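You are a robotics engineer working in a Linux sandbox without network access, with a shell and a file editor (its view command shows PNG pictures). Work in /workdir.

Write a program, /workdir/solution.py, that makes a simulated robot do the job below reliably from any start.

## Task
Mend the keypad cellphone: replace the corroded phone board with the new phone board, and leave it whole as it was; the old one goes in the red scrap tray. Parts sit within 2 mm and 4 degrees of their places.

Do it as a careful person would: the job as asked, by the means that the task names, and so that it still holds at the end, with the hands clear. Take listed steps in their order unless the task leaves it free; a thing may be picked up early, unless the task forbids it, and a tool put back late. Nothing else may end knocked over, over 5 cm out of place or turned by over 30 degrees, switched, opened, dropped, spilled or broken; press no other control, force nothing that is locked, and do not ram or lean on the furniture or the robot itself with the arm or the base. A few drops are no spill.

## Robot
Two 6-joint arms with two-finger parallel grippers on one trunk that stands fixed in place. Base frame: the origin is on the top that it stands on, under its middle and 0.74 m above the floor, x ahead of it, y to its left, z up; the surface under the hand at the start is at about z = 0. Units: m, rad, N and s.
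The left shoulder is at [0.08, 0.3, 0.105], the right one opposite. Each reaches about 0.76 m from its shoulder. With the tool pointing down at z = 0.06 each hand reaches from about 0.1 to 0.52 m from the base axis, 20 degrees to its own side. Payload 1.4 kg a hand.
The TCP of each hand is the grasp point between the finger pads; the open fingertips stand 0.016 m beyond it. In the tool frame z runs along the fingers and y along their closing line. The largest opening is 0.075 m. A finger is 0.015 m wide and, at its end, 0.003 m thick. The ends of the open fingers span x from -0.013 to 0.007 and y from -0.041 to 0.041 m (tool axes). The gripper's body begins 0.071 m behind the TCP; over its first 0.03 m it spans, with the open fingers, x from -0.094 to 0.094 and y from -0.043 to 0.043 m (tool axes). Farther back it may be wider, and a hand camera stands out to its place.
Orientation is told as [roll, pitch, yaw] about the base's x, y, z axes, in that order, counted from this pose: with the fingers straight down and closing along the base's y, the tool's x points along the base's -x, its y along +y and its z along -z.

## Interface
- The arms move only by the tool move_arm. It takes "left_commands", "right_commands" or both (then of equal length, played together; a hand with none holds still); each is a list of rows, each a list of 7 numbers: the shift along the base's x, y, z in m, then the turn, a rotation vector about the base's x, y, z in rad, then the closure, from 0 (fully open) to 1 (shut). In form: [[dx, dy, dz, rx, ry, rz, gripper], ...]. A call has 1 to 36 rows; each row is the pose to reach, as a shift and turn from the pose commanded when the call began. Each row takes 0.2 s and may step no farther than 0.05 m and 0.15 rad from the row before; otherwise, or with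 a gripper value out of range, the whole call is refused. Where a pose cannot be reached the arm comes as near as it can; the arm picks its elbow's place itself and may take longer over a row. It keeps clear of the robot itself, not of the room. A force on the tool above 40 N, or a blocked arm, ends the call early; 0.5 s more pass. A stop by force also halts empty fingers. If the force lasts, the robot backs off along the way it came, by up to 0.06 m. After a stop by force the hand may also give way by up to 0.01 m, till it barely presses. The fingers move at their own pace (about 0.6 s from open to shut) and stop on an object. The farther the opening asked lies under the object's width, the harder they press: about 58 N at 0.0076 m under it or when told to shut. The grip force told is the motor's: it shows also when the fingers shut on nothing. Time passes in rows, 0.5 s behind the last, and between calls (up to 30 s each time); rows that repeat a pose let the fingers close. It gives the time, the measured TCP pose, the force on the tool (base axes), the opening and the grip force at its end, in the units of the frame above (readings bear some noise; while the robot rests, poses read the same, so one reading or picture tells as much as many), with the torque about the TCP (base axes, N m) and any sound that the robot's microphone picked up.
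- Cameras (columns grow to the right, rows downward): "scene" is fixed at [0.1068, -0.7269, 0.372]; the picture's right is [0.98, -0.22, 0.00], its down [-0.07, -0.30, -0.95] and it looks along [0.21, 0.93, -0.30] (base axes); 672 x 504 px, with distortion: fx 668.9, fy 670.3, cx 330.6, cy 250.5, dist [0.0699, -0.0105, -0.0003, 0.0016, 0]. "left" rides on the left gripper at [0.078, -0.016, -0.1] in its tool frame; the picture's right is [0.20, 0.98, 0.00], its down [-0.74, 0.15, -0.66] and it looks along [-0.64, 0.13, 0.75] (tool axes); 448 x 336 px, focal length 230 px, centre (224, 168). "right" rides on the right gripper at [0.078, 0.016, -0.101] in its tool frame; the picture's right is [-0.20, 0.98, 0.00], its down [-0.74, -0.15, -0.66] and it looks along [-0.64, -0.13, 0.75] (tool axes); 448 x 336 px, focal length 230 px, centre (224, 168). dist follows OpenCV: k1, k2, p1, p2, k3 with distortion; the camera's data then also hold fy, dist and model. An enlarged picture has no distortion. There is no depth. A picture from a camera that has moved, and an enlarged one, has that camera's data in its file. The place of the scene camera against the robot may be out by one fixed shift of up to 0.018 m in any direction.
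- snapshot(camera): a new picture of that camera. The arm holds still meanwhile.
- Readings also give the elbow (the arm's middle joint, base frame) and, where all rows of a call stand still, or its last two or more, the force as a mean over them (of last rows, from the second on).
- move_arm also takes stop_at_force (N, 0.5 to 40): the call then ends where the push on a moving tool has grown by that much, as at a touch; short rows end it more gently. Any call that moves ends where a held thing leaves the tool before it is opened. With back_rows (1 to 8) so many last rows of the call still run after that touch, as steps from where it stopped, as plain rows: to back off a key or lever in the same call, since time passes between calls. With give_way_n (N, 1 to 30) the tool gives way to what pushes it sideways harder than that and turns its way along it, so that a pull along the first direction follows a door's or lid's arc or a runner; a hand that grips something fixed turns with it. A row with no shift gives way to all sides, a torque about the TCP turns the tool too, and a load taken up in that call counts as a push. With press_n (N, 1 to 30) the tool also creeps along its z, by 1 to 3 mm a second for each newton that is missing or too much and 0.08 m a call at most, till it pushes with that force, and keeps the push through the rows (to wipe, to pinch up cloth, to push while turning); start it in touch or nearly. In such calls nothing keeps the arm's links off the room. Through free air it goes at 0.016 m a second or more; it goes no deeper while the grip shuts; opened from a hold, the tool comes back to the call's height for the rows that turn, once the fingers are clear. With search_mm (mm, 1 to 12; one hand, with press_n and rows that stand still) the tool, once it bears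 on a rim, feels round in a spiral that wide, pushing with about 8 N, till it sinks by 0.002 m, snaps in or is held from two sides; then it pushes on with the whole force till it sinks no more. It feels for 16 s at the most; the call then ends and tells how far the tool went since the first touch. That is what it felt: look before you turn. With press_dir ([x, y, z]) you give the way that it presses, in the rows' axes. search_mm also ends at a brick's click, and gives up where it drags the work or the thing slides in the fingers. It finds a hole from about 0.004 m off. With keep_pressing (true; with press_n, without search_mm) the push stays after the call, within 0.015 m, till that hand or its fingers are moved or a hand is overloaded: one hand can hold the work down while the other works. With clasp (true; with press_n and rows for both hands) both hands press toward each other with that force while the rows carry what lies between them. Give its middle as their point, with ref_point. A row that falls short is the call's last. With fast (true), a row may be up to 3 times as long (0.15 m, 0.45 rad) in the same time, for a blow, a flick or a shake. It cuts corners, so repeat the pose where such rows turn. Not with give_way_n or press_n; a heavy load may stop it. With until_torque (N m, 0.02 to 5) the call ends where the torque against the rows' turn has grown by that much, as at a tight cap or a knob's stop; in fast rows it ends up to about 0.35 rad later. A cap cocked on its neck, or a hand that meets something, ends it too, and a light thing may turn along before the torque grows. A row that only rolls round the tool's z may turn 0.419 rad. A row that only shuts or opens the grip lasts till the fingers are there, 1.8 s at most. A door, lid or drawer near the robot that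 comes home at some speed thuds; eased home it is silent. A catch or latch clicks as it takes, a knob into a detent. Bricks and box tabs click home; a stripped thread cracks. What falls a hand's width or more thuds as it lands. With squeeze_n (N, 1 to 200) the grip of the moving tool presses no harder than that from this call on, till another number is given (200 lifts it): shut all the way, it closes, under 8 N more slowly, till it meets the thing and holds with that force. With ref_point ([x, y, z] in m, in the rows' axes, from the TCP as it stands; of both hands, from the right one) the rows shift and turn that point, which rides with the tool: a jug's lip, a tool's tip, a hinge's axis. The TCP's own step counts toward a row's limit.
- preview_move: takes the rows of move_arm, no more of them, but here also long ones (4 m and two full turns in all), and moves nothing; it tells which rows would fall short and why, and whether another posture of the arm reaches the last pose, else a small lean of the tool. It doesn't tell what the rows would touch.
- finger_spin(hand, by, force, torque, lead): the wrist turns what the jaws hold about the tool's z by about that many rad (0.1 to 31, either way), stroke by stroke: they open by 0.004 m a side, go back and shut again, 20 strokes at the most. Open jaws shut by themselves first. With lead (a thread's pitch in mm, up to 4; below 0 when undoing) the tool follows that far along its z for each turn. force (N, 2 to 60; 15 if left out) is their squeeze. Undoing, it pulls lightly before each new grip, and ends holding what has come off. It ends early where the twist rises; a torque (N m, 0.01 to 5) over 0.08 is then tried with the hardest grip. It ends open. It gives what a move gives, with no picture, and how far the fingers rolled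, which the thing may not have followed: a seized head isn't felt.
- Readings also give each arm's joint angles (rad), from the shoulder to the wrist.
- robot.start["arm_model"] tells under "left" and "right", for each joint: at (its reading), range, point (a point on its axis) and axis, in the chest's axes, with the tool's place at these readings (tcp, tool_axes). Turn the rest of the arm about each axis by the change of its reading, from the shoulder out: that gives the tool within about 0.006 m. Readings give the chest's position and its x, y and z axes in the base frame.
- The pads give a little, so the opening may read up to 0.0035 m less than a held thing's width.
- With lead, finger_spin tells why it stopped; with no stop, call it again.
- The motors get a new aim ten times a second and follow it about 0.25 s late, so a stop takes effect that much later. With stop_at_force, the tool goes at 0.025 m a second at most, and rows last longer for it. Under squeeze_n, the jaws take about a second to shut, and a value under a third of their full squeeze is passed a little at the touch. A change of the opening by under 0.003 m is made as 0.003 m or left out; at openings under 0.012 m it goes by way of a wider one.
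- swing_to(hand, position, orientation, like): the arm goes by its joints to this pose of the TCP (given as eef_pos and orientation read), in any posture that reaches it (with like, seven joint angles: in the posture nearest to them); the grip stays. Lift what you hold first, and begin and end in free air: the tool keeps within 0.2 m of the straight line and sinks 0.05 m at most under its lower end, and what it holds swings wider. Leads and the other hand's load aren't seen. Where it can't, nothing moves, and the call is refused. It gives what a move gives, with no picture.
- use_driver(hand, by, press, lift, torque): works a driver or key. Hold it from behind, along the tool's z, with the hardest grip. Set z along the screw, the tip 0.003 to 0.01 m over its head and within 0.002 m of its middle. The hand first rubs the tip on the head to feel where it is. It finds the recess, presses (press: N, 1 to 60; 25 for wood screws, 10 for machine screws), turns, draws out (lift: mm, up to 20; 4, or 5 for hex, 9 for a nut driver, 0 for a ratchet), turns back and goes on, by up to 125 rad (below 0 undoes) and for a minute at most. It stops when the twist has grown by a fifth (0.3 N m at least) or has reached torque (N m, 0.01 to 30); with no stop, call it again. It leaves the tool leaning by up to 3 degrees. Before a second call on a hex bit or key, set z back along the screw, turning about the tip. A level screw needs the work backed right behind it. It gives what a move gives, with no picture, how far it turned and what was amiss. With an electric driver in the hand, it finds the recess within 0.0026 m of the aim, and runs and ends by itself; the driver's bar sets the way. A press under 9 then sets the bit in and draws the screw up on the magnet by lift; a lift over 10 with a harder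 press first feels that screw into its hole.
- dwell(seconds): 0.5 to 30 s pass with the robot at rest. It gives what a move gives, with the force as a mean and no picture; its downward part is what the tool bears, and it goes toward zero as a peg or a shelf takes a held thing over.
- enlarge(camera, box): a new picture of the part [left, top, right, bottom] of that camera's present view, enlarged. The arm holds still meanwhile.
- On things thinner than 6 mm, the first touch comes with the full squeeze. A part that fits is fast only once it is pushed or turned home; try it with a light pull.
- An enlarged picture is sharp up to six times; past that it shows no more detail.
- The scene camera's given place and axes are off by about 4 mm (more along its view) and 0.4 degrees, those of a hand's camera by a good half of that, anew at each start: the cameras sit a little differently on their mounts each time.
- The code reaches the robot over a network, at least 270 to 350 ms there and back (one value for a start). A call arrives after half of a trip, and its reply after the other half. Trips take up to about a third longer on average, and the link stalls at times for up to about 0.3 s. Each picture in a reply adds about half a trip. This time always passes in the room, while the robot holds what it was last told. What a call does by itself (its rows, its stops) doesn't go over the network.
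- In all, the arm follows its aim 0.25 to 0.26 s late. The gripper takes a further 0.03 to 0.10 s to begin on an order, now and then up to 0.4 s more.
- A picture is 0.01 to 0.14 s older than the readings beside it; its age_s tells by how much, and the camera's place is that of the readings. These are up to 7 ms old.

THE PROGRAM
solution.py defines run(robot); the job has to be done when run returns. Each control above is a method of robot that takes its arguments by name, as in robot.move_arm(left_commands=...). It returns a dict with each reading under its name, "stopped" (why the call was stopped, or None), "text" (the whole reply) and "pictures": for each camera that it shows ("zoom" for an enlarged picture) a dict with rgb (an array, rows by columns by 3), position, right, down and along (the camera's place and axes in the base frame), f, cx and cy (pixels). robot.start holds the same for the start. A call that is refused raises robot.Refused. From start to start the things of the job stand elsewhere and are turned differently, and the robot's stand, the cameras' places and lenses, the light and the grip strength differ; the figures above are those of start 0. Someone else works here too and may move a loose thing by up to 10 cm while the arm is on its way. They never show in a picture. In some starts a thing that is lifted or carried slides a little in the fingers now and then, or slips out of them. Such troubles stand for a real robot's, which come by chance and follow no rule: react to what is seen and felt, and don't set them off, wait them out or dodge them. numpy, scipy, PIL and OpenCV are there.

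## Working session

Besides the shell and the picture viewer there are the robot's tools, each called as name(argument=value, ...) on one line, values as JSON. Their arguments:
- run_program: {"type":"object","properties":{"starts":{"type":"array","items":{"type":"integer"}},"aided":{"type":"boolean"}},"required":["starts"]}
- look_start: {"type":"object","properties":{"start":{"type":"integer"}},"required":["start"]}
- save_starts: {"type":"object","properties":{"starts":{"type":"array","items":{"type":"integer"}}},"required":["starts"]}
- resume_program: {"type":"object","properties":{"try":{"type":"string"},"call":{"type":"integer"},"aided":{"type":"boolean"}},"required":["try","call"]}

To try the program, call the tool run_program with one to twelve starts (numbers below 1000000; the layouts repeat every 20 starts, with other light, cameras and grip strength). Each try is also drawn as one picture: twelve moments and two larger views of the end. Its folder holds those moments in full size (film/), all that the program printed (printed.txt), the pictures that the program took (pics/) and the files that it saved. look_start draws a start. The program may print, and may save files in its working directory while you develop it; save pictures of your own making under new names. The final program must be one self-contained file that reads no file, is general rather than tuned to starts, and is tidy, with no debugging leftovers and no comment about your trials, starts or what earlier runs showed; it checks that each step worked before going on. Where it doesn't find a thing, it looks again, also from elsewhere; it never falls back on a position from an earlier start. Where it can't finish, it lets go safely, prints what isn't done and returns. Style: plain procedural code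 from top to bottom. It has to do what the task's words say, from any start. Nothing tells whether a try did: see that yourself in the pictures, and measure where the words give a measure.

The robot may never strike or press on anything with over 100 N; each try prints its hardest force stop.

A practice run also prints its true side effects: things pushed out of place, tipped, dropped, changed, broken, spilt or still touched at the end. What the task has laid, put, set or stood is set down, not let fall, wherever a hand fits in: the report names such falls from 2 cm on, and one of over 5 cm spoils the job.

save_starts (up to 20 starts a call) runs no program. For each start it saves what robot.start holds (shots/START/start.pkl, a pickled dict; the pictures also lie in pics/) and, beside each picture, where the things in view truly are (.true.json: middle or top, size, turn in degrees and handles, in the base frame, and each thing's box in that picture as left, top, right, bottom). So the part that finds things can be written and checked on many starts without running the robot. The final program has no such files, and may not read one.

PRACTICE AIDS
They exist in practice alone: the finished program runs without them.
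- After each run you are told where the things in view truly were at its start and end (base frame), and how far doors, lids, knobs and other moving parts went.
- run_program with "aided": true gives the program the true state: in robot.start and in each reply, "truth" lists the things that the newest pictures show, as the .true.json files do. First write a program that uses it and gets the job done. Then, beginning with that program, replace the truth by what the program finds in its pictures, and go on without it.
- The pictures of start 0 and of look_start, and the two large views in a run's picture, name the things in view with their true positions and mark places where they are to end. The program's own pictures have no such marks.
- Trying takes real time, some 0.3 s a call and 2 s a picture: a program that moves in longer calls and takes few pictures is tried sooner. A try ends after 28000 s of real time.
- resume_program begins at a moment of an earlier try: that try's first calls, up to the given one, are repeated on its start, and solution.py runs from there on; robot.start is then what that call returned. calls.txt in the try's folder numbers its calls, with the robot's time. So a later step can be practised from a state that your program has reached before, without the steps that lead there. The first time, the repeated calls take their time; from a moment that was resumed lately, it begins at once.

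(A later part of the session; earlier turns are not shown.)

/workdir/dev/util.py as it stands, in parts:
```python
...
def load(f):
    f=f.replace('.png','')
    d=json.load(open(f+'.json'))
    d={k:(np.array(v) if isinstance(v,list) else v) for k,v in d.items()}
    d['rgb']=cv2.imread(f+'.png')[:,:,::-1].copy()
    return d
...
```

run_program(starts=[4,15], aided=true)

```text
start 4: the program ran to its end; ended at 1402 s after 831 calls; force stops 0; side effects: none; picture: runs/013_start4/film.png
truly, at the start (base frame, m): new phone board middle [0.458, 0.208, 0.007], turned -72.0 degrees; blue back cover middle [0.375, 0.08, 0.028], turned -90.0 degrees; scrap top [0.281, -0.175, 0.004], turned -65.0 degrees; red scrap tray middle [0.281, -0.175, 0.013], turned -65.0 degrees; leaflet middle [0.624, 0.06, 0.133], turned -90.0 degrees
truly, at the end (base frame, m): new phone board middle [0.458, 0.208, 0.007], turned -72.0 degrees; blue back cover middle [0.357, 0.377, 0.007], turned -37.0 degrees; corroded phone board middle [0.238, 0.082, 0.007], turned -92.0 degrees; scrap top [0.281, -0.175, 0.004], turned -65.0 degrees; red scrap tray middle [0.281, -0.175, 0.013], turned -65.0 degrees; leaflet middle [0.624, 0.06, 0.133], turned -90.0 degrees
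.8 -4.2] [-3.8  3.   7.5]
   settle 12 [ 0.2 -0.2  0.2  1.9 25.5  0.7] kick [[27.0, 46.0, 51.0, 21.0, 26.0, 28.0], [15.0, 40.0, 8.0, 51.0, 31.0, 19.0]]
   settle 5 [ 0.1  0.1  0.2 -1.3 25.9 -0.4] kick [[27.0, 46.0, 51.0, 22.0, 26.0, 30.0], [15.0, 40.0, 8.0, 51.0, 33.0, 19.0]]
OFF board (0, 0, 0.03) hover [ 0.1 -0.1  6.2 26.   0.1 30.3]
OFF     down  [-0.  -0.2  2.2 13.8 -2.3 33. ] [-4.8  3.7  3.7]
OFF     wiggle [  1.6   0.7   2.9  13.4 -17.3  25. ] [-3.9  2.9  3.4]
   settle 7 [-0.   0.3  0.1 -4.9  8.2  1.6] kick [[27.0, 48.0, 51.0, 29.0, 26.0, 31.0], [15.0, 39.0, 8.0, 51.0, 32.0, 19.0]]
   settle 3 [ 0.2 -0.3 -0.3 -6.4  8.1 -0.5] kick [[27.0, 45.0, 51.0, 25.0, 26.0, 30.0], [15.0, 36.0, 8.0, 51.0, 30.0, 17.0]]
OFF board (0, 0, 0) hover [-0.3 -0.2  6.8  8.3  6.1  0.2]
OFF     down  [-2.8 -2.2  1.4 -1.  10.   3.4] [ 3.4 -3.5 10.6]
OFF     wiggle [-1.8 -2.8  1.8 12.6 -5.9 -2.6] [-4.3  4.8  6.9]
pull t 1331.8 p [-2.3 -4.4  3.8] r [17. -1. -5.] F [-0.7  1.5 -4.1] w 0.0372 26.1 lead [  0. -25. -32.  32.  -0.   0.]
pull t 1332.9 p [-1.6 -3.5  9. ] r [18. -2. -5.] F [ 0.2  1.6 -3.9] w 0.0372 26.3 lead [  1. -29. -29.  34.  -0.   0.]
pull t 1333.9 p [-2.3 -3.9 13.5] r [13.  3. -5.] F [ 1.4  0.6 -5.6] w 0.0372 26.3 lead [  1. -33. -30.  32.  -0.  -0.]
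   in hand 0.85 263 [ -0.6  -0.4   2.6 -24.7  -2.8  -2.5] [0.3 0.1 0.3 6.6 3.3 2.2]
   look rig 0.61 171 0.31 dW [-1.5  0.5  0.   0.   0.  -0.2] [0.1 0.2 0.5 7.  6.2 2.4] tilt [0.0002 0.0222 0.    ] rise -0.0006
   settle 5 [ 1.3  0.7  0.3 -7.8 11.2  7.5] kick [[40.0, 37.0, 51.0, 20.0, 26.0, 41.0], [15.0, 28.0, 8.0, 51.0, 27.0, 12.0]]
laid t 1351.5 p [-0.6 -2.6  0.9] r [ 0.  9. -4.] F [ 0.4 -0.2  9.1] w 0.0372 26.5 lead [-11.  19.  19. -39. -11. -10.]
   look rig 0.69 494 0.32 dW [-0.4  2.2  0.   0.   0.   3.1] [0.2 0.1 0.2 5.2 2.6 1.1] tilt [-0.0066  0.0174  0.    ] rise 0.0007
   look rig 0.71 373 0.32 dW [ 1.5 -0.1  0.  -0.   0.   1.6] [0.1 0.2 0.2 4.6 2.5 1.6] tilt [-0.0099  0.0182  0.    ] rise -0.0006
   look rig 0.7 430 0.36 dW [ 1.2  0.5  0.  -0.   0.   4.2] [0.1 0.1 0.2 4.3 3.4 1.8] tilt [-0.0093  0.0172  0.    ] rise -0.0
   look rig 0.74 392 0.36 dW [-1.  -0.2 -0.   0.   0.  -1.9] [0.1 0.1 0.2 5.  2.7 1.2] tilt [-0.0113  0.0283  0.    ] rise -0.0012
   look rig 0.67 347 0.39 dW [ 1.   1.9  0.  -0.  -0.   7.7] [0.1 0.1 0.2 5.2 3.7 1.4] tilt [-0.0129  0.0153  0.    ] rise -0.0006
   look rig 0.69 432 0.42 dW [-0.7 -1.  -0.  -0.   0.  -2.3] [0.1 0.1 0.2 5.1 2.8 1.3] tilt [-0.0008  0.0227  0.    ] rise -0.0003

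start 15: the program ran to its end; ended at 1385 s after 792 calls; force stops 0; side effects: none; picture: runs/013_start15/film.png
truly, at the start (base frame, m): new phone board middle [0.502, 0.358, 0.007], turned 25.0 degrees; blue back cover middle [0.375, 0.08, 0.028], turned -90.0 degrees; scrap top [0.362, -0.196, 0.004], turned -126.0 degrees; red scrap tray middle [0.362, -0.196, 0.013], turned -126.0 degrees; leaflet middle [0.582, -0.051, 0.133], turned -91.0 degrees
truly, at the end (base frame, m): new phone board middle [0.502, 0.358, 0.007], turned 25.0 degrees; white battery middle [0.213, 0.301, 0.004], turned -84.0 degrees; blue back cover middle [0.36, 0.38, 0.007], turned -28.0 degrees; corroded phone board middle [0.236, 0.085, 0.007], turned -83.0 degrees; scrap top [0.362, -0.196, 0.004], turned -126.0 degrees; red scrap tray middle [0.362, -0.196, 0.013], turned -126.0 degrees; leaflet middle [0.582, -0.051, 0.133], turned -91.0 degrees
n  [ 0.5 -3.1  4.   1.2  5.6 -2.9] [ 6.2 -6.4  5.8]
OFF     wiggle [  0.1  -0.4   1.7  21.4 -24.2  -5.3] [-3.   1.7 -0.8]
   settle 7 [-0.3 -0.2 -0.1 12.3  8.4 -1.5] kick [[16.0, 57.0, 20.0, 26.0, 26.0, 24.0], [19.0, 35.0, 35.0, 21.0, 32.0, 25.0]]
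   settle 5 [-0.2 -0.2 -0.4  5.7  7.   0.5] kick [[16.0, 57.0, 20.0, 26.0, 23.0, 21.0], [19.0, 34.0, 35.0, 21.0, 31.0, 23.0]]
OFF board (0, 0, 0.03) hover [-0.3  0.1  6.9  7.6 -5.  29.8]
OFF     down  [-0.1 -0.   1.   5.  -4.7 25.4] [-0.9  0.2  3.5]
OFF     wiggle [-0.3 -0.5 -1.5 12.   6.5 19. ] [-4.3  3.2  3.7]
   settle 4 [  0.    0.   -0.4 -10.6   4.2   3.2] kick [[16.0, 57.0, 20.0, 32.0, 23.0, 20.0], [19.0, 34.0, 35.0, 21.0, 32.0, 27.0]]
   settle 5 [ -0.1  -0.2  -0.  -17.8   3.1   0.1] kick [[16.0, 57.0, 20.0, 31.0, 23.0, 18.0], [19.0, 33.0, 35.0, 24.0, 33.0, 24.0]]
OFF board (0, 0, 0) hover [-0.2  0.   6.5  1.1 18.1 -0.4]
OFF     down  [ 0.3  0.  -1.2  2.   4.2  1.2] [ 3.7 -5.   4.4]
OFF     wiggle [ -0.6   0.2  -0.6  11.9 -14.9  -4.9] [-1.2  1.6  1.9]
pull t 1321.1 p [-0.2  0.5  6.2] r [  8. -24.  -9.] F [-0.9  1.1 -4.5] w 0.0371 31.3 lead [ -2. -25.  -9.  11.   1.  -0.]
pull t 1322.1 p [-0.8  0.2 10.7] r [  4. -21.  -8.] F [-0.7  0.9 -2.9] w 0.0371 30.8 lead [ -1. -29.  -9.  10.   0.   0.]
   in hand 0.88 290 [-0.5 -0.1  1.1  5.9 16.9 -4.1] [0.3 0.1 0.3 6.  2.9 1.8]
   look rig 0.71 183 0.39 dW [-0.6 -0.9 -0.  -0.   0.   1.7] [0.2 0.2 0.8 6.3 9.7 2.6] tilt [-0.0218  0.0262  0.    ] rise -0.0019
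   settle 1 [-0.8 -0.6 -2.5  8.4 -0.6 -0.7] kick [[16.0, 52.0, 20.0, 32.0, 23.0, 18.0], [19.0, 33.0, 35.0, 24.0, 33.0, 24.0]]
laid t 1333.7 p [-1.1 -0.4  0.2] r [-1.  1.  4.] F [-0.7  1.5  6.4] w 0.0371 31.1 lead [  4.  19.  17. -32.   6.   2.]
   look rig 0.75 497 0.35 dW [-0.1 -2.3  0.  -0.  -0.   0.6] [0.1 0.1 0.2 4.9 2.4 1. ] tilt [-0.0426  0.0221  0.    ] rise -0.0005
   look rig 0.73 387 0.32 dW [ 0.3  0.8  0.  -0.  -0.  -4.4] [0.1 0.1 0.2 4.4 2.2 1.4] tilt [-0.0445  0.0119  0.    ] rise -0.0008
   look rig 0.72 440 0.35 dW [-4.3  1.   0.   0.  -0.   3.2] [0.1 0.1 0.1 4.3 3.2 1.5] tilt [-0.0478  0.0103  0.    ] rise 0.0
   look rig 0.78 429 0.4 dW [ 3.1  2.   0.  -0.  -0.  -6.2] [0.1 0.1 0.2 4.4 2.3 1.1] tilt [-0.0379  0.022   0.    ] rise -0.0025
   look rig 0.72 358 0.39 dW [-3.3 -6.2  0.   0.  -0.  -0.1] [0.1 0.1 0.2 5.9 4.7 1.4] tilt [-0.0698  0.0048  0.    ] rise 0.001
   look rig 0.77 504 0.44 dW [  0.1  -1.   -0.   -0.   -0.  -10.1] [0.1 0.1 0.2 5.1 2.5 1.1] tilt [-0.0311  0.0216  0.    ] rise -0.0011
```

```bash
cd /workdir; for r in 013_start4 013_start15; do grep -E "^OFF|!!" runs/$r/printed.txt | sed 's/OFF *//; s/  */ /g' | awk '/hover/{printf "\n%s",$0;next}{printf " | %s",$0}' | cut -c1-230; echo; done
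```

```text
 |  !! 73.4 None ['heard: pop']
cover (0, 0, 0) hover [ 0. -0.4 3.1 -14.5 14.5 1.8] | down [-0.1 -0.2 1.4 -1.2 -1.2 2.7] [ 6.9 -7.9 3.5] | wiggle [ 0.2 -0.3 2.2 22.1 -21.1 -5.2] [-3.8 2.9 -0.2]
cover (1, 0, 0) hover [ 1. 0.4 3.7 1. -3.6 -0.3] | down [ 0.2 -0.5 0.4 0.4 -0.5 -1.2] [ 3.3 -2.5 8.2] | wiggle [-0.3 -0.2 0.4 13.2 0.1 1.7] [-3.2 2.6 7. ]
cover (-1, 0, 0) hover [-1. 0.3 3.6 3.3 17.9 2.2] | down [-0.1 0. 1.3 5.5 0.3 0.6] [ 4.7 -5.8 4.6] | wiggle [ -0.2 -0.1 2.4 16.7 -29.3 -5.8] [-4.3 2.3 0.6]
cover (0, 1, 0) hover [ 0.3 1. 3.8 4.5 -10.6 -0.5] | down [ 0.3 -0.6 1.1 0.4 -6.5 -1.5] [-2.3 -0.2 4.3] | wiggle [-0.7 0.1 0.6 15.8 -2.5 0.8] [-1.8 0.4 6.5]
cover (0, -1, 0) hover [-0.2 -1.2 3.5 0.4 8.8 -1.9] | down [ 0.2 -0.2 1. 2. 0.6 1.5] [ 6.9 -4.7 6.4] | wiggle [ 0.9 -1.1 1.3 17. -18.7 -3.9] [-3. 2.6 3.1]
cover (1.8, 0, 0) hover [ 1.5 -0. 3.2 6.4 -9.7 -1.4] | down [ 1.3 -0.7 1. 1.6 -3.9 -0.8] [-5.6 3.6 2.4] | wiggle [ 1. -0.4 0.6 9.3 6. 2.8] [-2.5 2.1 3.7]
cover (-1.8, 0, 0) hover [-0.1 -0.8 3.1 -8.8 -2.6 -1.5] | down [-0.7 0.5 1. -1.3 -3.9 0. ] [ 6.8 -6.2 5.7] | wiggle [ -0.7 0.4 1.4 22.3 -13.5 -1.8] [-2.9 1.8 2.2]
cover (0, 1.8, 0) hover [ 0.5 0.2 3.1 3.5 2.5 -0.6] | down [-0.1 -0. 0.5 -0.3 2.4 -0.5] [-0.6 -0.4 6.7] | wiggle [ -0.3 -0.1 0.6 7.2 -10.9 -2.8] [-2.1 -0.1 7. ]
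cover (0, -1.8, 0) hover [ 0.1 -2. 3.6 -11.5 3.1 -3.1] | down [ 0.5 -0.5 1.5 8. -7.2 -1.7] [ 7.1 -5.5 4.1] | wiggle [ 0.1 -0.5 2.5 32.4 -15.8 7.5] [-4. 3.2 0.8]
cover (2.8, 0, 0) hover [ 4.2 0.4 4.1 22.9 -17.6 -0.9] | down [ 3. 0.3 2.2 9.5 -6.1 -0.9] [-7. 5.6 0.1] | wiggle [ 0.7 -0.4 0.4 -3.2 7.3 -0.7] [-3.6 2.4 2.8]
cover (0, -2.8, 0) hover [ 0.2 -2.6 3.4 -30.7 26.1 0.3] | down [ 0.4 -3. 3.3 5.2 -4.7 -0.5] [ 6.4 -5.1 4.6] | wiggle [ 0.8 -0.8 2.5 32.8 -19.4 -3.8] [-2.4 1.1 1.1]
cover (0, 0, 0.03) hover [ 0.3 -0.2 2.9 23.3 4.1 30.1] | down [-0.3 -0.1 1.3 15.7 1.3 31.5] [-7. 3.2 0.1] | wiggle [-0.1 0.3 1.6 6.1 -0.3 23.9] [-1.3 0.3 3.7]
cover (0, 0, 0) hover [-0.7 0.2 3.6 -6.7 12.4 2.5] | down [ 0. -0.3 1.6 3.5 -3.2 1.7] [ 6.6 -6.5 4.2] | wiggle [ 0.2 -0.3 2.5 26.4 -24.7 -4.2] [-1.3 0.7 0.7]
battery (0, 0, 0) hover [-0.1 0.3 4. -5.4 7.6 -0.1] | down [-0.3 0.1 0.2 3.9 -1.2 -0.2] [ 7.5 -6.1 4.5] | wiggle [ -0.9 0.3 0.7 23.9 -20. 2.1] [-2.1 2.3 -0.2]
battery (1, 0, 0) hover [ 0.8 -0. 3.8 4.4 -6.7 0.5] | down [ 0.4 -1.2 1.4 1.5 -1.5 -1.7] [ 3. -1.7 6.9] | wiggle [-0.3 -0.5 1.2 24.2 -1.6 1.2] [-3.4 2.5 5.3]
battery (-1, 0, 0) hover [-1. 0.1 3.7 24.1 14.8 -2.1] | down [-2.9 -0.3 1. 16.8 14.9 2. ] [-1.5 -0.8 6.2] | wiggle [-2.9 -0.2 0.8 12.5 -9. -7. ] [-4.6 4.2 4.8]
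battery (0, 1, 0) hover [ 0.3 2. 4.7 7.7 -4.6 0.3] | down [-0.5 -0.2 -0.8 2.3 -2. 0.5] [ 3. -2.4 7.9] | wiggle [-0.4 -0.4 -0.6 15.9 -9.9 -1.2] [-5.2 4.2 2. ]
battery (0, -1, 0) hover [ 0. -1.1 3.7 1. -3.7 -1. ] | down [-0.9 -2.6 0.8 -3.9 1.4 -2.1] [ 3.9 -2.8 9.8] | wiggle [-1.3 -2.1 0.5 15.8 -3. 0.3] [-5.9 4.8 3.2]
battery (1.8, 0, 0) hover [ 1.8 0.2 3.5 15.2 -1.1 0.3] | down [ 1.8 0.7 1.1 10.3 -2.6 1. ] [-1.6 1.8 4.3] | wiggle [ 2.2 1.9 -0.8 12.6 -9.6 -1.4] [-3.4 3. 4.6]
battery (-1.8, 0, 0) hover [-1.8 0. 3.9 -0.5 7.7 -3.3] | down [-2.9 -0.6 1. -0.9 4.1 1.1] [ 6.3 -4.5 7.1] | wiggle [ -2.1 0.4 0.6 15.7 -17.7 1.7] [-5.2 3.4 1.9]
battery (0, 1.8, 0) hover [-0.1 1.8 3.1 16.9 -5.8 0.3] | down [-0.6 1.1 -0.5 5. -2. 0.2] [-6.8 6. -0.3] | wiggle [ 0.8 1.4 -0.8 -2. -5.4 -0.6] [-1.3 1.9 3.5]
battery (0, -1.8, 0) hover [ -0.3 -2. 3.2 -14.5 4.3 1.3] | down [-1. -2.7 1.3 0. -4.4 -0.2] [ 7.4 -5.4 5.8] | wiggle [ 0.7 -0.1 0.8 41. -17.6 0.6] [-4.5 4.2 -1.1]
battery (2.8, 0, 0) hover [ 2.7 -0.6 3.1 27.9 -7.9 -3.5] | down [ 0.9 -0.2 -0.3 11.9 -1.7 2.4] [-7.5 6.9 0.1] | wiggle [ 1.4 -0.2 -0.4 -5.6 1. -0.3] [-1.6 1.1 1.2]
battery (0, -2.8, 0) hover [ -0.2 -3. 3.5 -12.1 18.2 -0.3] | down [-1.3 -3.9 1.4 -1.6 4.1 -0.1] [ 7.8 -5.1 4.5] | wiggle [ 2.3 -0.3 0.8 35.1 -33.1 -0.9] [-2. 1.5 0. ]
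battery (0, 0, 0.03) hover [-0.7 -0.9 2.4 29.4 -2.8 28.9] | down [-1.8 -0.5 0.7 14.4 4.2 31.5] [-7.2 5.1 0. ] | wiggle [-0.1 0.1 -0.5 1.8 -4.3 21.5] [-4.9 3.8 0.7]
battery (0, 0, 0) hover [ 0.1 -0. 3.8 -6.1 5.5 -0.1] | down [-0.8 -0.7 1. -2.8 2.6 0.1] [ 7. -5.4 5. ] | wiggle [ 2.3 0.5 0.3 28.1 -20.2 -3.9] [-2. 1.9 1.3]
board (0, 0, 0) hover [ 0. -0. 6. -11.5 12.2 -0.6] | down [-0.4 -0.9 4.3 0.5 -0.7 0.5] [ 5.6 -4.8 7. ] | wiggle [ -0.4 -1. 5.5 28.6 -16.9 -1.8] [-2.3 1.3 1.6]
board (1, 0, 0) hover [ 1.1 -0.1 6.4 17.3 1.2 -1. ] | down [-1.7 -1.1 3.3 8.7 4.9 2. ] [-3.5 0.6 8.1] | wiggle [-1.3 -1.3 3.5 16.6 -9.3 -2.8] [-4.5 3.4 7.8]
board (-1, 0, 0) hover [-0.9 0.1 6.3 11.7 12.4 -1.5] | down [-1.4 0.9 -0.2 11. 4.3 2.1] [ 1. -0.7 4.4] | wiggle [ -0.8 0.5 -0.8 16.4 -10.6 -2.3] [-2.7 2.3 4.7]
board (0, 1, 0) hover [-0.3 1. 6.8 15.4 0.6 0.3] | down [-0.7 0.3 -1. 4.7 0.1 1.4] [ 0.4 -0.1 4.4] | wiggle [-0.4 0.8 -1.1 13.3 -7.9 -0.8] [-5.2 2.8 4.2]
board (0, -1, 0) hover [ 0.1 -1.5 6.3 18.4 -1.7 -6.5] | down [-0. -0.4 3.2 14.1 -5. -2.1] [-2.1 1. 5.8] | wiggle [ 0.3 -0.3 3.4 15.7 -17.5 2.1] [-5.2 3.8 4.5]
board (1.8, 0, 0) hover [ 1.6 0.2 6.7 10.3 -4.4 0.6] | down [ 0.6 -1.5 2.9 5.2 -1.6 0.4] [ 2.1 -0.8 9.5] | wiggle [-0. -1.2 2.7 17.2 -5.5 0.2] [-4.9 4.2 6.3]
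board (-1.8, 0, 0) hover [-1.9 -0.4 6.6 14.2 16. -2.7] | down [-2.3 -0.9 2.3 7.6 9.5 2. ] [ 1.3 -2.8 9.4] | wiggle [ -2. -1.3 2.7 9.9 -12.8 -5.3] [-3.7 1.4 7.1]
board (0, 1.8, 0) hover [-0. 1.5 6.7 13.8 -2. -0.9] | down [-1.6 0.3 2.4 6.6 -1. 1.9] [-1.8 1.4 6.9] | wiggle [-0.9 1.5 -1.7 15.9 -6.2 -1.9] [-4.6 2.8 3.9]
board (0, -1.8, 0) hover [ 0.1 -1.9 7. 1.6 2.5 2.1] | down [-1.7 -4.2 1.8 -5.1 6.8 2.2] [ 3.2 -2.5 10.3] | wiggle [-1.7 -4. 2. 13.9 -0.5 -2. ] [-4.8 3.7 6.5]
board (2.8, 0, 0) hover [ 2. -0.3 6.3 25.6 -0.1 2.1] | down [ 1.7 -0.2 2.2 11.3 -0.6 1.2] [-7.4 5.2 1.3] | wiggle [ 4. 1.4 -0.5 2.8 -8.5 -3.6] [-0.4 0.9 3.7]
board (0, -2.8, 0) hover [-0.1 -2.9 6.2 14.9 9.8 1.1] | down [-3.3 -5.2 1.8 2.1 14.1 3.8] [ 1. -3.2 9.2] | wiggle [-3. -5.6 1.8 11.9 -3.8 -4.2] [-3.8 3. 7.5]
board (0, 0, 0.03) hover [ 0.1 -0.1 6.2 26. 0.1 30.3] | down [-0. -0.2 2.2 13.8 -2.3 33. ] [-4.8 3.7 3.7] | wiggle [ 1.6 0.7 2.9 13.4 -17.3 25. ] [-3.9 2.9 3.4]
board (0, 0, 0) hover [-0.3 -0.2 6.8 8.3 6.1 0.2] | down [-2.8 -2.2 1.4 -1. 10. 3.4] [ 3.4 -3.5 10.6] | wiggle [-1.8 -2.8 1.8 12.6 -5.9 -2.6] [-4.3 4.8 6.9]

 |  !! 77.8 None ['heard: pop']
cover (0, 0, 0) hover [ -0.3 -0.3 2.7 -16.2 5.7 0.7] | down [ 0.3 0.5 1.3 4.4 -0.9 -1.7] [ 7.2 -5.7 4.1] | wiggle [ -0.9 0.2 2.5 30.9 -14.2 3. ] [-3.7 3.6 -1.2]
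cover (1, 0, 0) hover [ 1.3 -0.8 3.4 1.6 -9.7 -1.3] | down [ 0.1 0.2 0.8 4.4 2.7 -2.3] [-0.3 -0.1 5.8] | wiggle [-0.9 0.6 0.7 15. 0.3 5.4] [-4.9 2.6 4.3]
cover (-1, 0, 0) hover [-1. 0.2 3.6 0.8 13. -1.1] | down [-0.3 0.5 1.2 3.7 -0.7 1. ] [ 5.6 -5.8 5.8] | wiggle [ -0.6 0.2 1.4 17.7 -22. -3.9] [-2.7 2.1 1.8]
cover (0, 1, 0) hover [ -0.1 0.6 2.8 0.5 -13. -1.1] | down [ 0.3 0.1 0.9 -0.1 -7. 1.4] [-1.6 0.6 4.6] | wiggle [-0.3 0.4 0.6 11.9 5. 5.7] [-3.8 2.7 5.6]
cover (0, -1, 0) hover [ 0.4 -0.8 3.9 -12.9 8.3 -0.4] | down [-0.6 0.8 1.4 10.2 -0.8 2.3] [ 7.1 -5.9 3.8] | wiggle [ -0.1 -0.2 2.2 22.8 -16.7 0.4] [-1.8 2.3 1.2]
cover (1.8, 0, 0) hover [ 1.1 -0.5 3. 2.4 -10.6 0. ] | down [ 0.6 -0.1 0.9 3.5 -3. 3.3] [-3. 4.3 3.9] | wiggle [ 0.3 -0.1 1.1 15.9 6.1 6.5] [-6.8 5.2 3.1]
cover (-1.8, 0, 0) hover [-1.9 -0.1 3.7 -7.6 15.2 -0.5] | down [-0.6 0.7 1.3 -1. -1.3 -0. ] [ 6.3 -6.2 4.3] | wiggle [ -1. 0.3 2.1 17.9 -28. -2.5] [-1.1 0.8 2.1]
cover (0, 1.8, 0) hover [ -0.1 0.7 3.1 2.8 -18.1 -0.2] | down [ 0.3 0.3 0.9 -1.6 -5.8 2.8] [-7.2 5.9 0.4] | wiggle [-0. 0.7 0.9 -1.5 9.2 4.7] [-3.7 3.3 3.5]
cover (0, -1.8, 0) hover [ -0.5 -1.8 3.7 -22.9 17. 1. ] | down [-0.2 -0.2 1.3 5.2 1.3 0.4] [ 7.2 -4.9 2.6] | wiggle [ 0.2 -0.4 2.3 30.9 -15.7 -1.6] [-2. 1.3 0.4]
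cover (2.8, 0, 0) hover [ 2.8 -0.1 3.9 2.9 -16.4 -0.1] | down [ 3.4 0.3 2.9 7.1 -8.4 4.2] [-3.9 2.2 4.2] | wiggle [ 2.2 1. 1.5 23.9 13.8 6.2] [-2.6 1.4 4.7]
cover (0, -2.8, 0) hover [ 0.1 -2.6 3.8 -1.1 25.2 2.4] | down [ 0.7 -2.2 1.9 4.3 1.2 0.2] [ 6.3 -6.2 5.2] | wiggle [ 0.2 -0.4 1.9 23.5 -26.1 -5.9] [-2.3 0.6 0.5]
cover (0, 0, 0.03) hover [ -0. 0.1 3.2 3.4 -12.7 30.6] | down [ 0.7 0.2 1.6 5.6 -6.4 29.4] [ 0.9 -1.6 6. ] | wiggle [-1.1 0.5 1.7 16.5 -0.1 34.6] [-2.6 3.3 4.5]
cover (0, 0, 0) hover [ 0.1 -0.1 3.1 -9.3 2.6 -2.6] | down [-0.7 0.9 1.2 2.6 2.4 0.1] [ 6. -5.6 6.7] | wiggle [-0.2 -0. 2. 23.7 -9.4 5.8] [-3.3 4. -0.5]
battery (0, 0, 0) hover [ -0.3 0.1 3.9 -10.8 13.2 -0.1] | down [-0.7 0.2 0.3 5.5 -3.1 1.5] [ 3.5 -4.6 2.3] | wiggle [ 1.5 3.6 2.3 30.8 -27.5 2.7] [-3.1 3. -1.3]
battery (1, 0, 0) hover [ 1. -0.1 3.6 -1.8 -19.4 -1.5] | down [ 2.4 1. 1.5 5.4 -15.7 -3.9] [0.7 1.2 4.1] | wiggle [ 0.7 1.8 0.3 27.7 6.6 12.1] [-5.2 5.7 2.7]
battery (-1, 0, 0) hover [-1.2 -0.1 3.4 1.8 16.8 -5.3] | down [ 0.8 0.6 0.5 0.4 -1.6 -0.3] [ 4.7 -6.4 4.6] | wiggle [ -0.8 2. 0.9 19.2 -23. 3.8] [-3.1 2.7 -1.1]
battery (0, 1, 0) hover [ -0. 1. 4.4 -0.1 -14.8 -0.1] | down [ 0.1 0. 2.2 -0.4 -8.3 3.2] [-0.1 -0.6 6.9] | wiggle [-0.9 1.3 -1.1 21.4 4.7 8.1] [-3.7 3.7 3.5]
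battery (0, -1, 0) hover [ 0.1 -0.8 3.8 -1.5 6.4 0.3] | down [-0.1 -0.6 1.4 -0.7 0.3 1.2] [ 6.2 -6.6 5.9] | wiggle [ 1.5 1.3 -0.4 21.5 -21.1 -3.3] [-2.1 2.5 -1.1]
battery (1.8, 0, 0) hover [ 2. 0.1 3.6 -1.1 -19.7 4.1] | down [ 3.2 0.5 1.3 2.7 -15.9 -0.3] [-1.8 2.4 4. ] | wiggle [ 1.9 1.6 0. 22.4 3.8 4.9] [-4.2 4.7 3. ]
battery (-1.8, 0, 0) hover [-1.9 -0. 3.3 1.8 16.8 0.6] | down [-0.6 0.5 0.3 5.8 3.7 -4.4] [ 5.6 -7.5 4. ] | wiggle [ -1.2 1.1 0.9 14.6 -25.6 -5.3] [-2. 1.9 -0.6]
battery (0, 1.8, 0) hover [ 0.2 1.9 3.9 0.2 -9.5 2.8] | down [-0.5 1.6 -0.2 0.6 -3.3 1. ] [-0.5 0.2 4.3] | wiggle [-1.8 2.3 -0.9 21. 9.4 -0.1] [-4.3 2.9 3. ]
battery (0, -1.8, 0) hover [ 0.2 -1.6 3.5 -0.5 8.1 0.1] | down [ 1.2 -0.6 1.6 5.5 -5.4 1.7] [ 6.5 -7.5 5.4] | wiggle [ 1.8 -0.5 1.9 20. -23.7 -5.1] [-4.2 3.6 0.4]
battery (2.8, 0, 0) hover [ 2.5 -0. 4.6 8.6 -20.8 -2.4] | down [ 4.2 1. 1.9 5.7 -9.7 -0.6] [-7.4 7.5 -0.7] | wiggle [ 5.2 3.8 1.6 23.2 -2.3 12.5] [-3. 3.4 1.6]
battery (0, -2.8, 0) hover [ 0. -2.3 4. -23.5 34.6 2.6] | down [ 1. -1.1 2. 7.9 2. -4.4] [ 6.6 -6.8 5. ] | wiggle [ 1.4 -0.4 2.7 22.9 -30.2 -5.4] [-3.8 3. -1.2]
battery (0, 0, 0.03) hover [ 0.2 0. 4.1 8.7 -5.6 31.3] | down [ 0.7 1.8 1.3 9.9 -7.4 31. ] [-0.9 0.3 5.7] | wiggle [ 1.1 1.6 -0.3 16.8 -9.5 26.2] [-4. 4.6 3. ]
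battery (0, 0, 0) hover [ 0.1 -0.1 3.5 -6.8 1.6 0.5] | down [ 0.7 0.7 0.9 -0.3 -0.9 0.1] [ 5.8 -4.6 4.5] | wiggle [ 0.7 1.5 1. 27.4 -10.4 0.4] [-4.1 2.5 -0.8]
board (0, 0, 0) hover [ -0.2 0.1 6.6 -13.7 16.1 0.8] | down [-0.5 -0.2 0. -4.4 -0.9 4. ] [ 4.4 -3.8 0.5] | wiggle [ 0.2 -0.3 1.5 18.6 -16.6 -4.8] [ 0.3 0.5 -1. ]
board (1, 0, 0) hover [ 1.2 0.2 6.3 1.3 -10.1 -0.1] | down [ 0.9 -0.1 -0.1 -2.4 0.5 -1.7] [0. 1.5 5.2] | wiggle [ 0. 0.6 -0.7 11.8 11.7 2.4] [-0.2 -0.2 6.3]
board (-1, 0, 0) hover [-0.3 0.7 7. -4.6 17. -0.8] | down [ 0.9 0.5 0.9 -2.1 -0.3 -5.8] [ 6. -6.1 3.2] | wiggle [ -1.2 -0.1 2.2 14.1 -20.2 -5.9] [-1.2 0.8 -0.1]
board (0, 1, 0) hover [ -0.3 1.4 6.3 0.3 -14.1 1.5] | down [-0.2 2.7 4.7 9.4 -3.3 3.3] [0.2 0.6 5.3] | wiggle [-1.7 3.8 2.1 37.6 17.7 10.6] [-7.6 5.2 3. ]
board (0, -1, 0) hover [-0.6 -0.8 6.5 4.8 23.6 1.2] | down [ 1.9 -0.1 0.6 3. -1.8 -4. ] [ 2.6 -4. 3.6] | wiggle [ 0.5 -0.4 1.3 13.8 -19.3 -6.5] [-2.8 2.7 1.1]
board (1.8, 0, 0) hover [ 1.6 -0.1 6.8 2.3 -11.4 -1.2] | down [ 2.1 0.1 0.3 -1.8 -6.6 0.9] [2.4 0.1 7. ] | wiggle [ 0.6 0.6 -0. 23.1 14.9 7.4] [-3.8 1.3 5.1]
board (-1.8, 0, 0) hover [-1.6 -0. 6.3 5.8 25. -1.3] | down [-0.1 0.2 0.3 1.4 1.3 -5.3] [ 3.8 -5.7 5.8] | wiggle [ -1.3 0. 1.2 13. -19.5 -5.8] [-2.4 0.2 1.6]
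board (0, 1.8, 0) hover [ 0.1 2.1 6.3 5.5 -8.9 0.3] | down [ 0.3 2.2 4.3 7.5 -5.6 0. ] [-0.6 0.2 5.4] | wiggle [-1. 3.8 1.8 31.4 13.3 4. ] [-7. 3.9 4. ]
board (0, -1.8, 0) hover [-0.2 -1.9 6.4 -2.8 18.1 0.1] | down [ 0.6 -1.7 3.5 1.2 4.7 -0.7] [ 5.2 -5.7 7.7] | wiggle [ 0.3 -1.7 4.9 16.5 -19.2 -5.2] [-1.4 0.9 2.9]
board (2.8, 0, 0) hover [ 2.9 -0.2 6.7 3.4 -9.6 -1. ] | down [ 3.3 0. 2.2 -0. -6. -0.2] [0.3 0.8 6.2] | wiggle [ 2.8 0.2 -0. 17. 5.9 2.2] [-1.4 2.3 6.4]
board (0, -2.8, 0) hover [ 0.3 -2.9 6.5 -8.6 23.1 -1.2] | down [ 0.5 -3.1 4. 1.2 5.6 -2.9] [ 6.2 -6.4 5.8] | wiggle [ 0.1 -0.4 1.7 21.4 -24.2 -5.3] [-3. 1.7 -0.8]
board (0, 0, 0.03) hover [-0.3 0.1 6.9 7.6 -5. 29.8] | down [-0.1 -0. 1. 5. -4.7 25.4] [-0.9 0.2 3.5] | wiggle [-0.3 -0.5 -1.5 12. 6.5 19. ] [-4.3 3.2 3.7]
board (0, 0, 0) hover [-0.2 0. 6.5 1.1 18.1 -0.4] | down [ 0.3 0. -1.2 2. 4.2 1.2] [ 3.7 -5. 4.4] | wiggle [ -0.6 0.2 -0.6 11.9 -14.9 -4.9] [-1.2 1.6 1.9]
```

```bash
cd /workdir; for r in 013_start4 013_start15; do grep -E "kick|^OFF.*hover|!!|laid" runs/$r/printed.txt | sed 's/.*kick//; s/hover.*//' | awk 'NR%1==0' | awk '/OFF/{print $0, last; next} /\[\[/{last=$0; next} {print substr($0,1,150)}' | sed 's/\.0//g'; done
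```

```text
   !! 73.4 None ['heard: pop']
OFF cover (0, 0, 0)   [[15, 39, 25, 38, 32, 27], [15, 39, 22, 35, 27, 24]]
OFF cover (1, 0, 0)   [[15, 47, 25, 40, 29, 24], [15, 34, 22, 32, 30, 27]]
OFF cover (-1, 0, 0)   [[15, 47, 25, 39, 29, 23], [15, 37, 22, 32, 33, 29]]
OFF cover (0, 1, 0)   [[15, 46, 25, 37, 28, 22], [15, 45, 22, 30, 34, 30]]
OFF cover (0, -1, 0)   [[15, 56, 25, 39, 30, 23], [15, 39, 22, 35, 35, 28]]
OFF cover (1.8, 0, 0)   [[15, 53, 28, 38, 31, 23], [15, 36, 22, 35, 32, 26]]
OFF cover (-1.8, 0, 0)   [[12, 50, 28, 28, 27, 23], [15, 42, 17, 49, 39, 28]]
OFF cover (0, 1.8, 0)   [[12, 52, 28, 50, 26, 21], [15, 41, 17, 49, 41, 28]]
OFF cover (0, -1.8, 0)   [[12, 52, 31, 40, 29, 23], [15, 38, 22, 43, 39, 24]]
OFF cover (2.8, 0, 0)   [[12, 49, 32, 35, 30, 23], [15, 46, 22, 39, 35, 25]]
OFF cover (0, -2.8, 0)   [[12, 57, 32, 33, 31, 26], [15, 40, 22, 39, 33, 26]]
OFF cover (0, 0, 03)   [[13, 54, 32, 33, 33, 25], [15, 38, 22, 46, 50, 28]]
OFF cover (0, 0, 0)   [[13, 54, 32, 37, 32, 26], [15, 40, 22, 49, 39, 26]]
laid t 459.6 p [-2.9 -2.8 -1.2] r [-11.  12.  -4.] F [3.1 0.5 6.2] w 0532 56.9 lead [ -1.  14.  14. -38.  -2.   6.]
OFF battery (0, 0, 0)   [[13, 55, 51, 28, 30, 27], [15, 48, 22, 47, 34, 27]]
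OFF battery (1, 0, 0)   [[13, 49, 52, 30, 28, 28], [15, 45, 22, 43, 33, 25]]
OFF battery (-1, 0, 0)   [[16, 55, 50, 29, 28, 27], [15, 41, 22, 46, 34, 26]]
OFF battery (0, 1, 0)   [[16, 52, 47, 28, 28, 30], [15, 35, 22, 44, 33, 22]]
OFF battery (0, -1, 0)   [[16, 52, 47, 27, 29, 27], [15, 42, 22, 46, 33, 24]]
OFF battery (1.8, 0, 0)   [[16, 52, 45, 31, 29, 27], [15, 44, 22, 48, 33, 23]]
OFF battery (-1.8, 0, 0)   [[16, 49, 45, 26, 30, 24], [15, 39, 17, 53, 35, 23]]
OFF battery (0, 1.8, 0)   [[16, 55, 51, 21, 28, 24], [15, 38, 17, 53, 34, 26]]
OFF battery (0, -1.8, 0)   [[16, 55, 46, 22, 25, 28], [15, 45, 8, 47, 35, 22]]
OFF battery (2.8, 0, 0)   [[16, 49, 52, 20, 24, 26], [15, 39, 8, 47, 35, 23]]
OFF battery (0, -2.8, 0)   [[16, 55, 52, 30, 24, 25], [15, 39, 8, 47, 33, 23]]
OFF battery (0, 0, 03)   [[24, 50, 52, 26, 24, 28], [15, 47, 8, 50, 35, 20]]
OFF battery (0, 0, 0)   [[24, 48, 52, 26, 29, 26], [15, 45, 10, 50, 35, 20]]
laid t 908 p [-1.5 -5.5 -0.8] r [-29.  10.   8.] F [ 2.2 -1.3 12.6] w 0333 16.5 lead [ -4.   6.  26. -57. -10. -14.]
OFF board (0, 0, 0)   [[22, 53, 47, 30, 29, 31], [15, 37, 10, 45, 37, 19]]
OFF board (1, 0, 0)   [[22, 51, 46, 29, 27, 31], [15, 35, 10, 47, 38, 25]]
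OFF board (-1, 0, 0)   [[22, 51, 46, 29, 27, 30], [15, 33, 10, 47, 39, 26]]
OFF board (0, 1, 0)   [[22, 51, 46, 26, 28, 30], [15, 40, 10, 46, 38, 25]]
OFF board (0, -1, 0)   [[22, 42, 50, 20, 27, 29], [15, 31, 10, 52, 35, 20]]
OFF board (1.8, 0, 0)   [[22, 47, 50, 24, 26, 32], [15, 37, 10, 52, 36, 24]]
OFF board (-1.8, 0, 0)   [[26, 47, 50, 27, 26, 28], [15, 39, 10, 52, 33, 23]]
OFF board (0, 1.8, 0)   [[26, 50, 50, 25, 25, 28], [15, 41, 10, 48, 34, 26]]
OFF board (0, -1.8, 0)   [[26, 48, 50, 26, 23, 29], [15, 36, 10, 45, 35, 23]]
OFF board (2.8, 0, 0)   [[26, 54, 50, 24, 24, 27], [15, 41, 10, 45, 31, 20]]
OFF board (0, -2.8, 0)   [[26, 41, 52, 26, 24, 27], [15, 40, 8, 51, 33, 17]]
OFF board (0, 0, 03)   [[27, 46, 51, 22, 26, 30], [15, 40, 8, 51, 33, 19]]
OFF board (0, 0, 0)   [[27, 45, 51, 25, 26, 30], [15, 36, 8, 51, 30, 17]]
laid t 1351.5 p [-0.6 -2.6  0.9] r [ 0.  9. -4.] F [ 0.4 -0.2  9.1] w 0372 26.5 lead [-11.  19.  19. -39. -11. -10.]
   !! 77.8 None ['heard: pop']
OFF cover (0, 0, 0)   [[15, 45, 24, 27, 29, 17], [15, 42, 22, 24, 33, 23]]
OFF cover (1, 0, 0)   [[15, 45, 20, 25, 24, 16], [15, 41, 22, 19, 29, 25]]
OFF cover (-1, 0, 0)   [[15, 45, 20, 29, 24, 15], [15, 38, 22, 21, 31, 23]]
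OFF cover (0, 1, 0)   [[15, 56, 19, 31, 27, 15], [15, 32, 22, 21, 30, 28]]
OFF cover (0, -1, 0)   [[15, 56, 19, 31, 24, 18], [15, 37, 25, 23, 31, 28]]
OFF cover (1.8, 0, 0)   [[15, 57, 27, 23, 37, 21], [15, 37, 25, 25, 31, 25]]
OFF cover (-1.8, 0, 0)   [[15, 55, 27, 23, 25, 19], [15, 40, 25, 23, 30, 27]]
OFF cover (0, 1.8, 0)   [[15, 55, 29, 21, 21, 21], [15, 40, 25, 23, 29, 26]]
OFF cover (0, -1.8, 0)   [[15, 53, 29, 29, 22, 16], [15, 40, 17, 23, 31, 26]]
OFF cover (2.8, 0, 0)   [[15, 59, 29, 26, 25, 22], [15, 35, 17, 26, 32, 24]]
OFF cover (0, -2.8, 0)   [[14, 58, 29, 22, 24, 21], [15, 40, 15, 26, 30, 23]]
OFF cover (0, 0, 03)   [[14, 58, 27, 28, 34, 20], [15, 37, 15, 25, 33, 26]]
OFF cover (0, 0, 0)   [[14, 55, 27, 31, 25, 22], [15, 36, 15, 25, 31, 26]]
laid t 433.8 p [ 0.5 -0.3  0.5] r [-3.  7.  1.] F [ 2.9 -0.9  6.6] w 0532 52.4 lead [ -4.  10.  27. -38.  -2.   0.]
OFF battery (0, 0, 0)   [[14, 56, 25, 32, 22, 22], [19, 37, 19, 22, 30, 25]]
OFF battery (1, 0, 0)   [[14, 57, 27, 33, 22, 19], [19, 35, 14, 21, 28, 27]]
OFF battery (-1, 0, 0)   [[14, 59, 27, 34, 20, 18], [19, 34, 14, 19, 31, 27]]
OFF battery (0, 1, 0)   [[14, 57, 27, 30, 24, 16], [19, 37, 14, 22, 30, 26]]
OFF battery (0, -1, 0)   [[14, 59, 27, 29, 23, 22], [19, 38, 14, 22, 32, 26]]
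OFF battery (1.8, 0, 0)   [[14, 59, 25, 32, 24, 18], [19, 34, 14, 25, 31, 23]]
OFF battery (-1.8, 0, 0)   [[14, 59, 25, 29, 23, 21], [19, 35, 21, 25, 32, 25]]
OFF battery (0, 1.8, 0)   [[14, 59, 20, 29, 22, 24], [19, 40, 21, 16, 32, 25]]
OFF battery (0, -1.8, 0)   [[14, 59, 20, 32, 19, 24], [19, 35, 21, 23, 34, 23]]
OFF battery (2.8, 0, 0)   [[14, 55, 20, 28, 22, 20], [19, 39, 21, 24, 33, 27]]
OFF battery (0, -2.8, 0)   [[14, 59, 20, 26, 26, 23], [19, 34, 23, 25, 31, 22]]
OFF battery (0, 0, 03)   [[14, 59, 21, 34, 25, 21], [19, 36, 23, 25, 31, 23]]
OFF battery (0, 0, 0)   [[14, 58, 21, 33, 23, 22], [19, 34, 23, 23, 30, 23]]
laid t 879.1 p [-0.7 -1.2  0.9] r [-11.   4.  -1.] F [-0.3 -0.6 10.5] w 0333 16 lead [  1.  13.  30. -49.  -3.   4.]
OFF board (0, 0, 0)   [[13, 55, 20, 34, 26, 27], [19, 37, 29, 21, 29, 22]]
OFF board (1, 0, 0)   [[13, 59, 20, 35, 26, 27], [19, 30, 29, 19, 28, 26]]
OFF board (-1, 0, 0)   [[13, 56, 20, 37, 23, 18], [19, 30, 34, 17, 32, 24]]
OFF board (0, 1, 0)   [[13, 56, 20, 37, 21, 19], [19, 36, 34, 17, 32, 23]]
OFF board (0, -1, 0)   [[13, 58, 20, 33, 24, 20], [19, 35, 36, 18, 28, 18]]
OFF board (1.8, 0, 0)   [[13, 55, 20, 31, 24, 19], [19, 34, 36, 23, 29, 23]]
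OFF board (-1.8, 0, 0)   [[16, 56, 20, 29, 22, 22], [19, 36, 36, 21, 28, 22]]
OFF board (0, 1.8, 0)   [[16, 59, 20, 38, 23, 20], [19, 29, 36, 22, 29, 22]]
OFF board (0, -1.8, 0)   [[16, 57, 20, 40, 24, 18], [19, 33, 36, 21, 33, 26]]
OFF board (2.8, 0, 0)   [[16, 57, 20, 31, 22, 23], [19, 33, 36, 19, 30, 21]]
OFF board (0, -2.8, 0)   [[16, 58, 20, 29, 22, 21], [19, 36, 35, 20, 33, 18]]
OFF board (0, 0, 03)   [[16, 57, 20, 26, 23, 21], [19, 34, 35, 21, 31, 23]]
OFF board (0, 0, 0)   [[16, 57, 20, 31, 23, 18], [19, 33, 35, 24, 33, 24]]
laid t 1333.7 p [-1.1 -0.4  0.2] r [-1.  1.  4.] F [-0.7  1.5  6.4] w 0371 31.1 lead [  4.  19.  17. -32.   6.   2.]
```

```bash
cd /workdir; python - <<'E'
import pickle,numpy as np
np.set_printoptions(precision=0, suppress=True, linewidth=220)
L=pickle.load(open('/workdir/runs/013_start4/log.pkl','rb'))
M=[l for l in L if l[0]=='move']
for a,b in zip(M,M[1:]):
    if np.abs(b[2]-a[2]).max()>0.1: print(b[3]['t'],(b[2]*1000).round(0),(b[2]-a[2])*1000,'q-qc',(b[2]-b[1])*1000)
print(M[5][3]['text'])
E
```

```text
7.7 [ 572.  414. 1551. 1190. 1567. -983.] [  562.   -25.    94.   -67.    19. -1004.] q-qc [-3. -5.  2. 10. -4. 13.]
14.2 [ 621.  530. 1394. 1214. 1567. -260.] [ 50. 118. -97. -34.   0. 723.] q-qc [ -5.  -5.  -3.  14.  -6. -15.]
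20.4 [ 564.  625. 1211. 1325. 1562.  377.] [ -56.   97. -117.   45.   -4.  641.] q-qc [  3.  -8.  -1.  14.   3. -13.]
28.7 [  688.   482.  1473.  1222.  1555. -1468.] [  124.  -143.   298.  -137.    -9. -1843.] q-qc [-3.  6. -9. 18.  1. 13.]
37.9 [ 426.  619. 1224. 1375. 1485. 1035.] [-259.  137. -182.   88.  -71. 2501.] q-qc [  1.  19.  14.  -7.   4. -17.]
45.8 [ 633.  495. 1330. 1322. 1578. -613.] [  207.  -124.   128.   -74.    93. -1646.] q-qc [ -3.  21.   7. -12.  -5.  21.]
50.7 [ 625.  449. 1416. 1275. 1560. -944.] [  -8.  -47.   52.  -24.  -18. -331.] q-qc [ 3. 13. -3. 15.  7.  8.]
455.6 [-200.  252. 1906.  968. 1561. -794.] [-861. -216.  489. -247.   14.   87.] q-qc [ 1.  4. -8. 21.  6.  7.]
464.1 [-199.  190. 1776. 1133. 1557. -805.] [   2.  -74. -184.  252.    0.   -0.] q-qc [  2.   5.  19. -23.   0.  -0.]
469.7 [ 574.  374. 1589. 1157. 1553. -948.] [ 773.  183. -179.   17.   -4. -143.] q-qc [ -1.  -7.  -3.  13. -10.  12.]
476.8 [ 626.  517. 1407. 1204. 1574. -218.] [  54.  145. -137.   -0.   23.  730.] q-qc [ -3.  -5.  -5.  13.  -7. -13.]
483.4 [ 572.  577. 1281. 1265. 1576.  415.] [-53.  62. -69.  -2.   3. 633.] q-qc [  5. -14.   5.   5.  -3. -17.]
491.9 [  703.   450.  1536.  1168.  1576. -1414.] [  129.  -125.   295.  -125.     0. -1829.] q-qc [-1.  0. 11. 10. -3. 17.]
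502.4 [ 466.  520. 1337. 1278. 1576. 1115.] [-236.   75. -118.   19.    0. 2529.] q-qc [  4.  20.  16. -12.   2. -12.]
510.7 [ 632.  482. 1357. 1306. 1576. -583.] [  166.   -40.    29.    20.    -1. -1698.] q-qc [ -3.  16.  22. -21.  -1.  17.]
516.3 [ 675.  484. 1354. 1289. 1578. -853.] [  43.    1.  -34.   -2.    2. -270.] q-qc [ -3. -16.  20.   1.  -8.  10.]
901.9 [  206.  -430.  2537.  1020.  1559. -1370.] [-519. -940. 1182. -195.  -31. -550.] q-qc [10. -3.  7. 22.  8. 18.]
914.0 [  202.  -478.  2341.  1250.  1557. -1379.] [   1.  -82. -229.  297.   -2.   -2.] q-qc [  1.  -8.  20. -21.  -2.  -2.]
919.3 [ 595.  356. 1618. 1134. 1581. -953.] [ 393.  835. -723. -117.   24.  426.] q-qc [  2. -11.   7.   4.  -7. -10.]
926.2 [ 639.  507. 1428. 1191. 1580. -209.] [  44.  153. -160.   22.    0.  746.] q-qc [  2.  -6.  -1.  11.  -1. -10.]
932.7 [ 583.  567. 1294. 1263. 1581.  429.] [-55.  63. -66.   6.   3. 640.] q-qc [  7. -15.   4.  10.  -2. -11.]
941.0 [  717.   449.  1532.  1168.  1583. -1401.] [  130.  -116.   255.  -114.     2. -1830.] q-qc [ 1.  4. -1. 12. -4. 20.]
951.0 [ 479.  504. 1361. 1268. 1583. 1124.] [-238.   57.  -94.   17.    0. 2525.] q-qc [  8.  18.  20. -11.   2. -11.]
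959.2 [ 649.  472. 1375. 1292. 1587. -574.] [  166.   -32.    15.    21.     4. -1696.] q-qc [  1.  18.  23. -23.  -2.  14.]
964.8 [ 612.  390. 1507. 1239. 1587. -922.] [ -37.  -83.  107.  -38.    1. -350.] q-qc [ 7. 15.  1.  9. -5. 11.]
968.8 [ 639.  443. 1547. 1135. 1587. -899.] [  26.   53.   39. -104.   -0.   23.] q-qc [  1. -10.   7.   9.   1.  -5.]
1341.2 [ 927.  113. 2083.  933. 1596. -656.] [ 273. -292.  565. -252.   -8.  232.] q-qc [  5.  -3.   9.  10.   1. -10.]
1356.4 [ 935.   55. 1942. 1113. 1602. -644.] [   3.  -74. -166.  234.    0.   -3.] q-qc [  3.   4.  23. -26.   0.  -3.]
1361.1 [ 587.  382. 1592. 1153. 1581. -937.] [-350.  328. -350.   38.  -20. -293.] q-qc [  8. -10.   9.   3.   8.  19.]
1367.6 [ 632.  517. 1418. 1197. 1582. -216.] [  41.  137. -142.    7.   -2.  721.] q-qc [  4. -14.  13.   2.   4.  -9.]
1373.8 [ 579.  572. 1285. 1261. 1581.  422.] [-54.  61. -80.   4.  -0. 638.] q-qc [ 10. -18.   6.   6.   1. -10.]
1381.9 [  709.   446.  1541.  1162.  1581. -1414.] [  126.  -124.   268.  -118.    -0. -1836.] q-qc [ 3. -4. 15.  7. -1. 17.]
1391.8 [ 475.  512. 1350. 1271. 1581. 1117.] [-235.   72. -118.   25.    0. 2529.] q-qc [ 10.  10.  30. -20.   2. -11.]
1399.5 [ 642.  481. 1363. 1294. 1581. -579.] [  162.   -32.    14.    23.    -2. -1694.] q-qc [  2.  15.  26. -29.  -4.  18.]
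t: 20.4
left_eef_pos: [0.3723, 0.0814, 0.0734]
left_orientation: [0.0, 0.021, -0.187]
left_wrist_force: [1.3, -0.8, 1.8]
left_ft_torque: [0.06, 0.05, -0.08]
left_grip_width: 0.075
left_grip_force: 0.0
left_joint angles: [0.564, 0.625, 0.0, 1.211, 1.325, 1.562, 0.377]
left_elbow: [0.2071, 0.207, 0.319]
right_eef_pos: [0.3972, -0.2922, 0.1286]
right_orientation: [0.023, 0.014, -0.005]
right_wrist_force: [0.0, 0.3, 0.5]
right_ft_torque: [0.0, 0.0, 0.01]
right_grip_width: 0.075
right_grip_force: 0.1
right_joint angles: [0.01, 0.445, 0.0, 1.267, 1.443, 1.548, 0.014]
right_elbow: [0.194, -0.2991, 0.3431]
left joints allow a turn about the tool's z of: [2.443, -1.571]
chest position: [-0.0001, -0.0, 0.105]
chest axes: [[1.0, 0.0, 0.0], [0.0, 1.0, 0.0], [0.0, 0.0, 1.0]]
```

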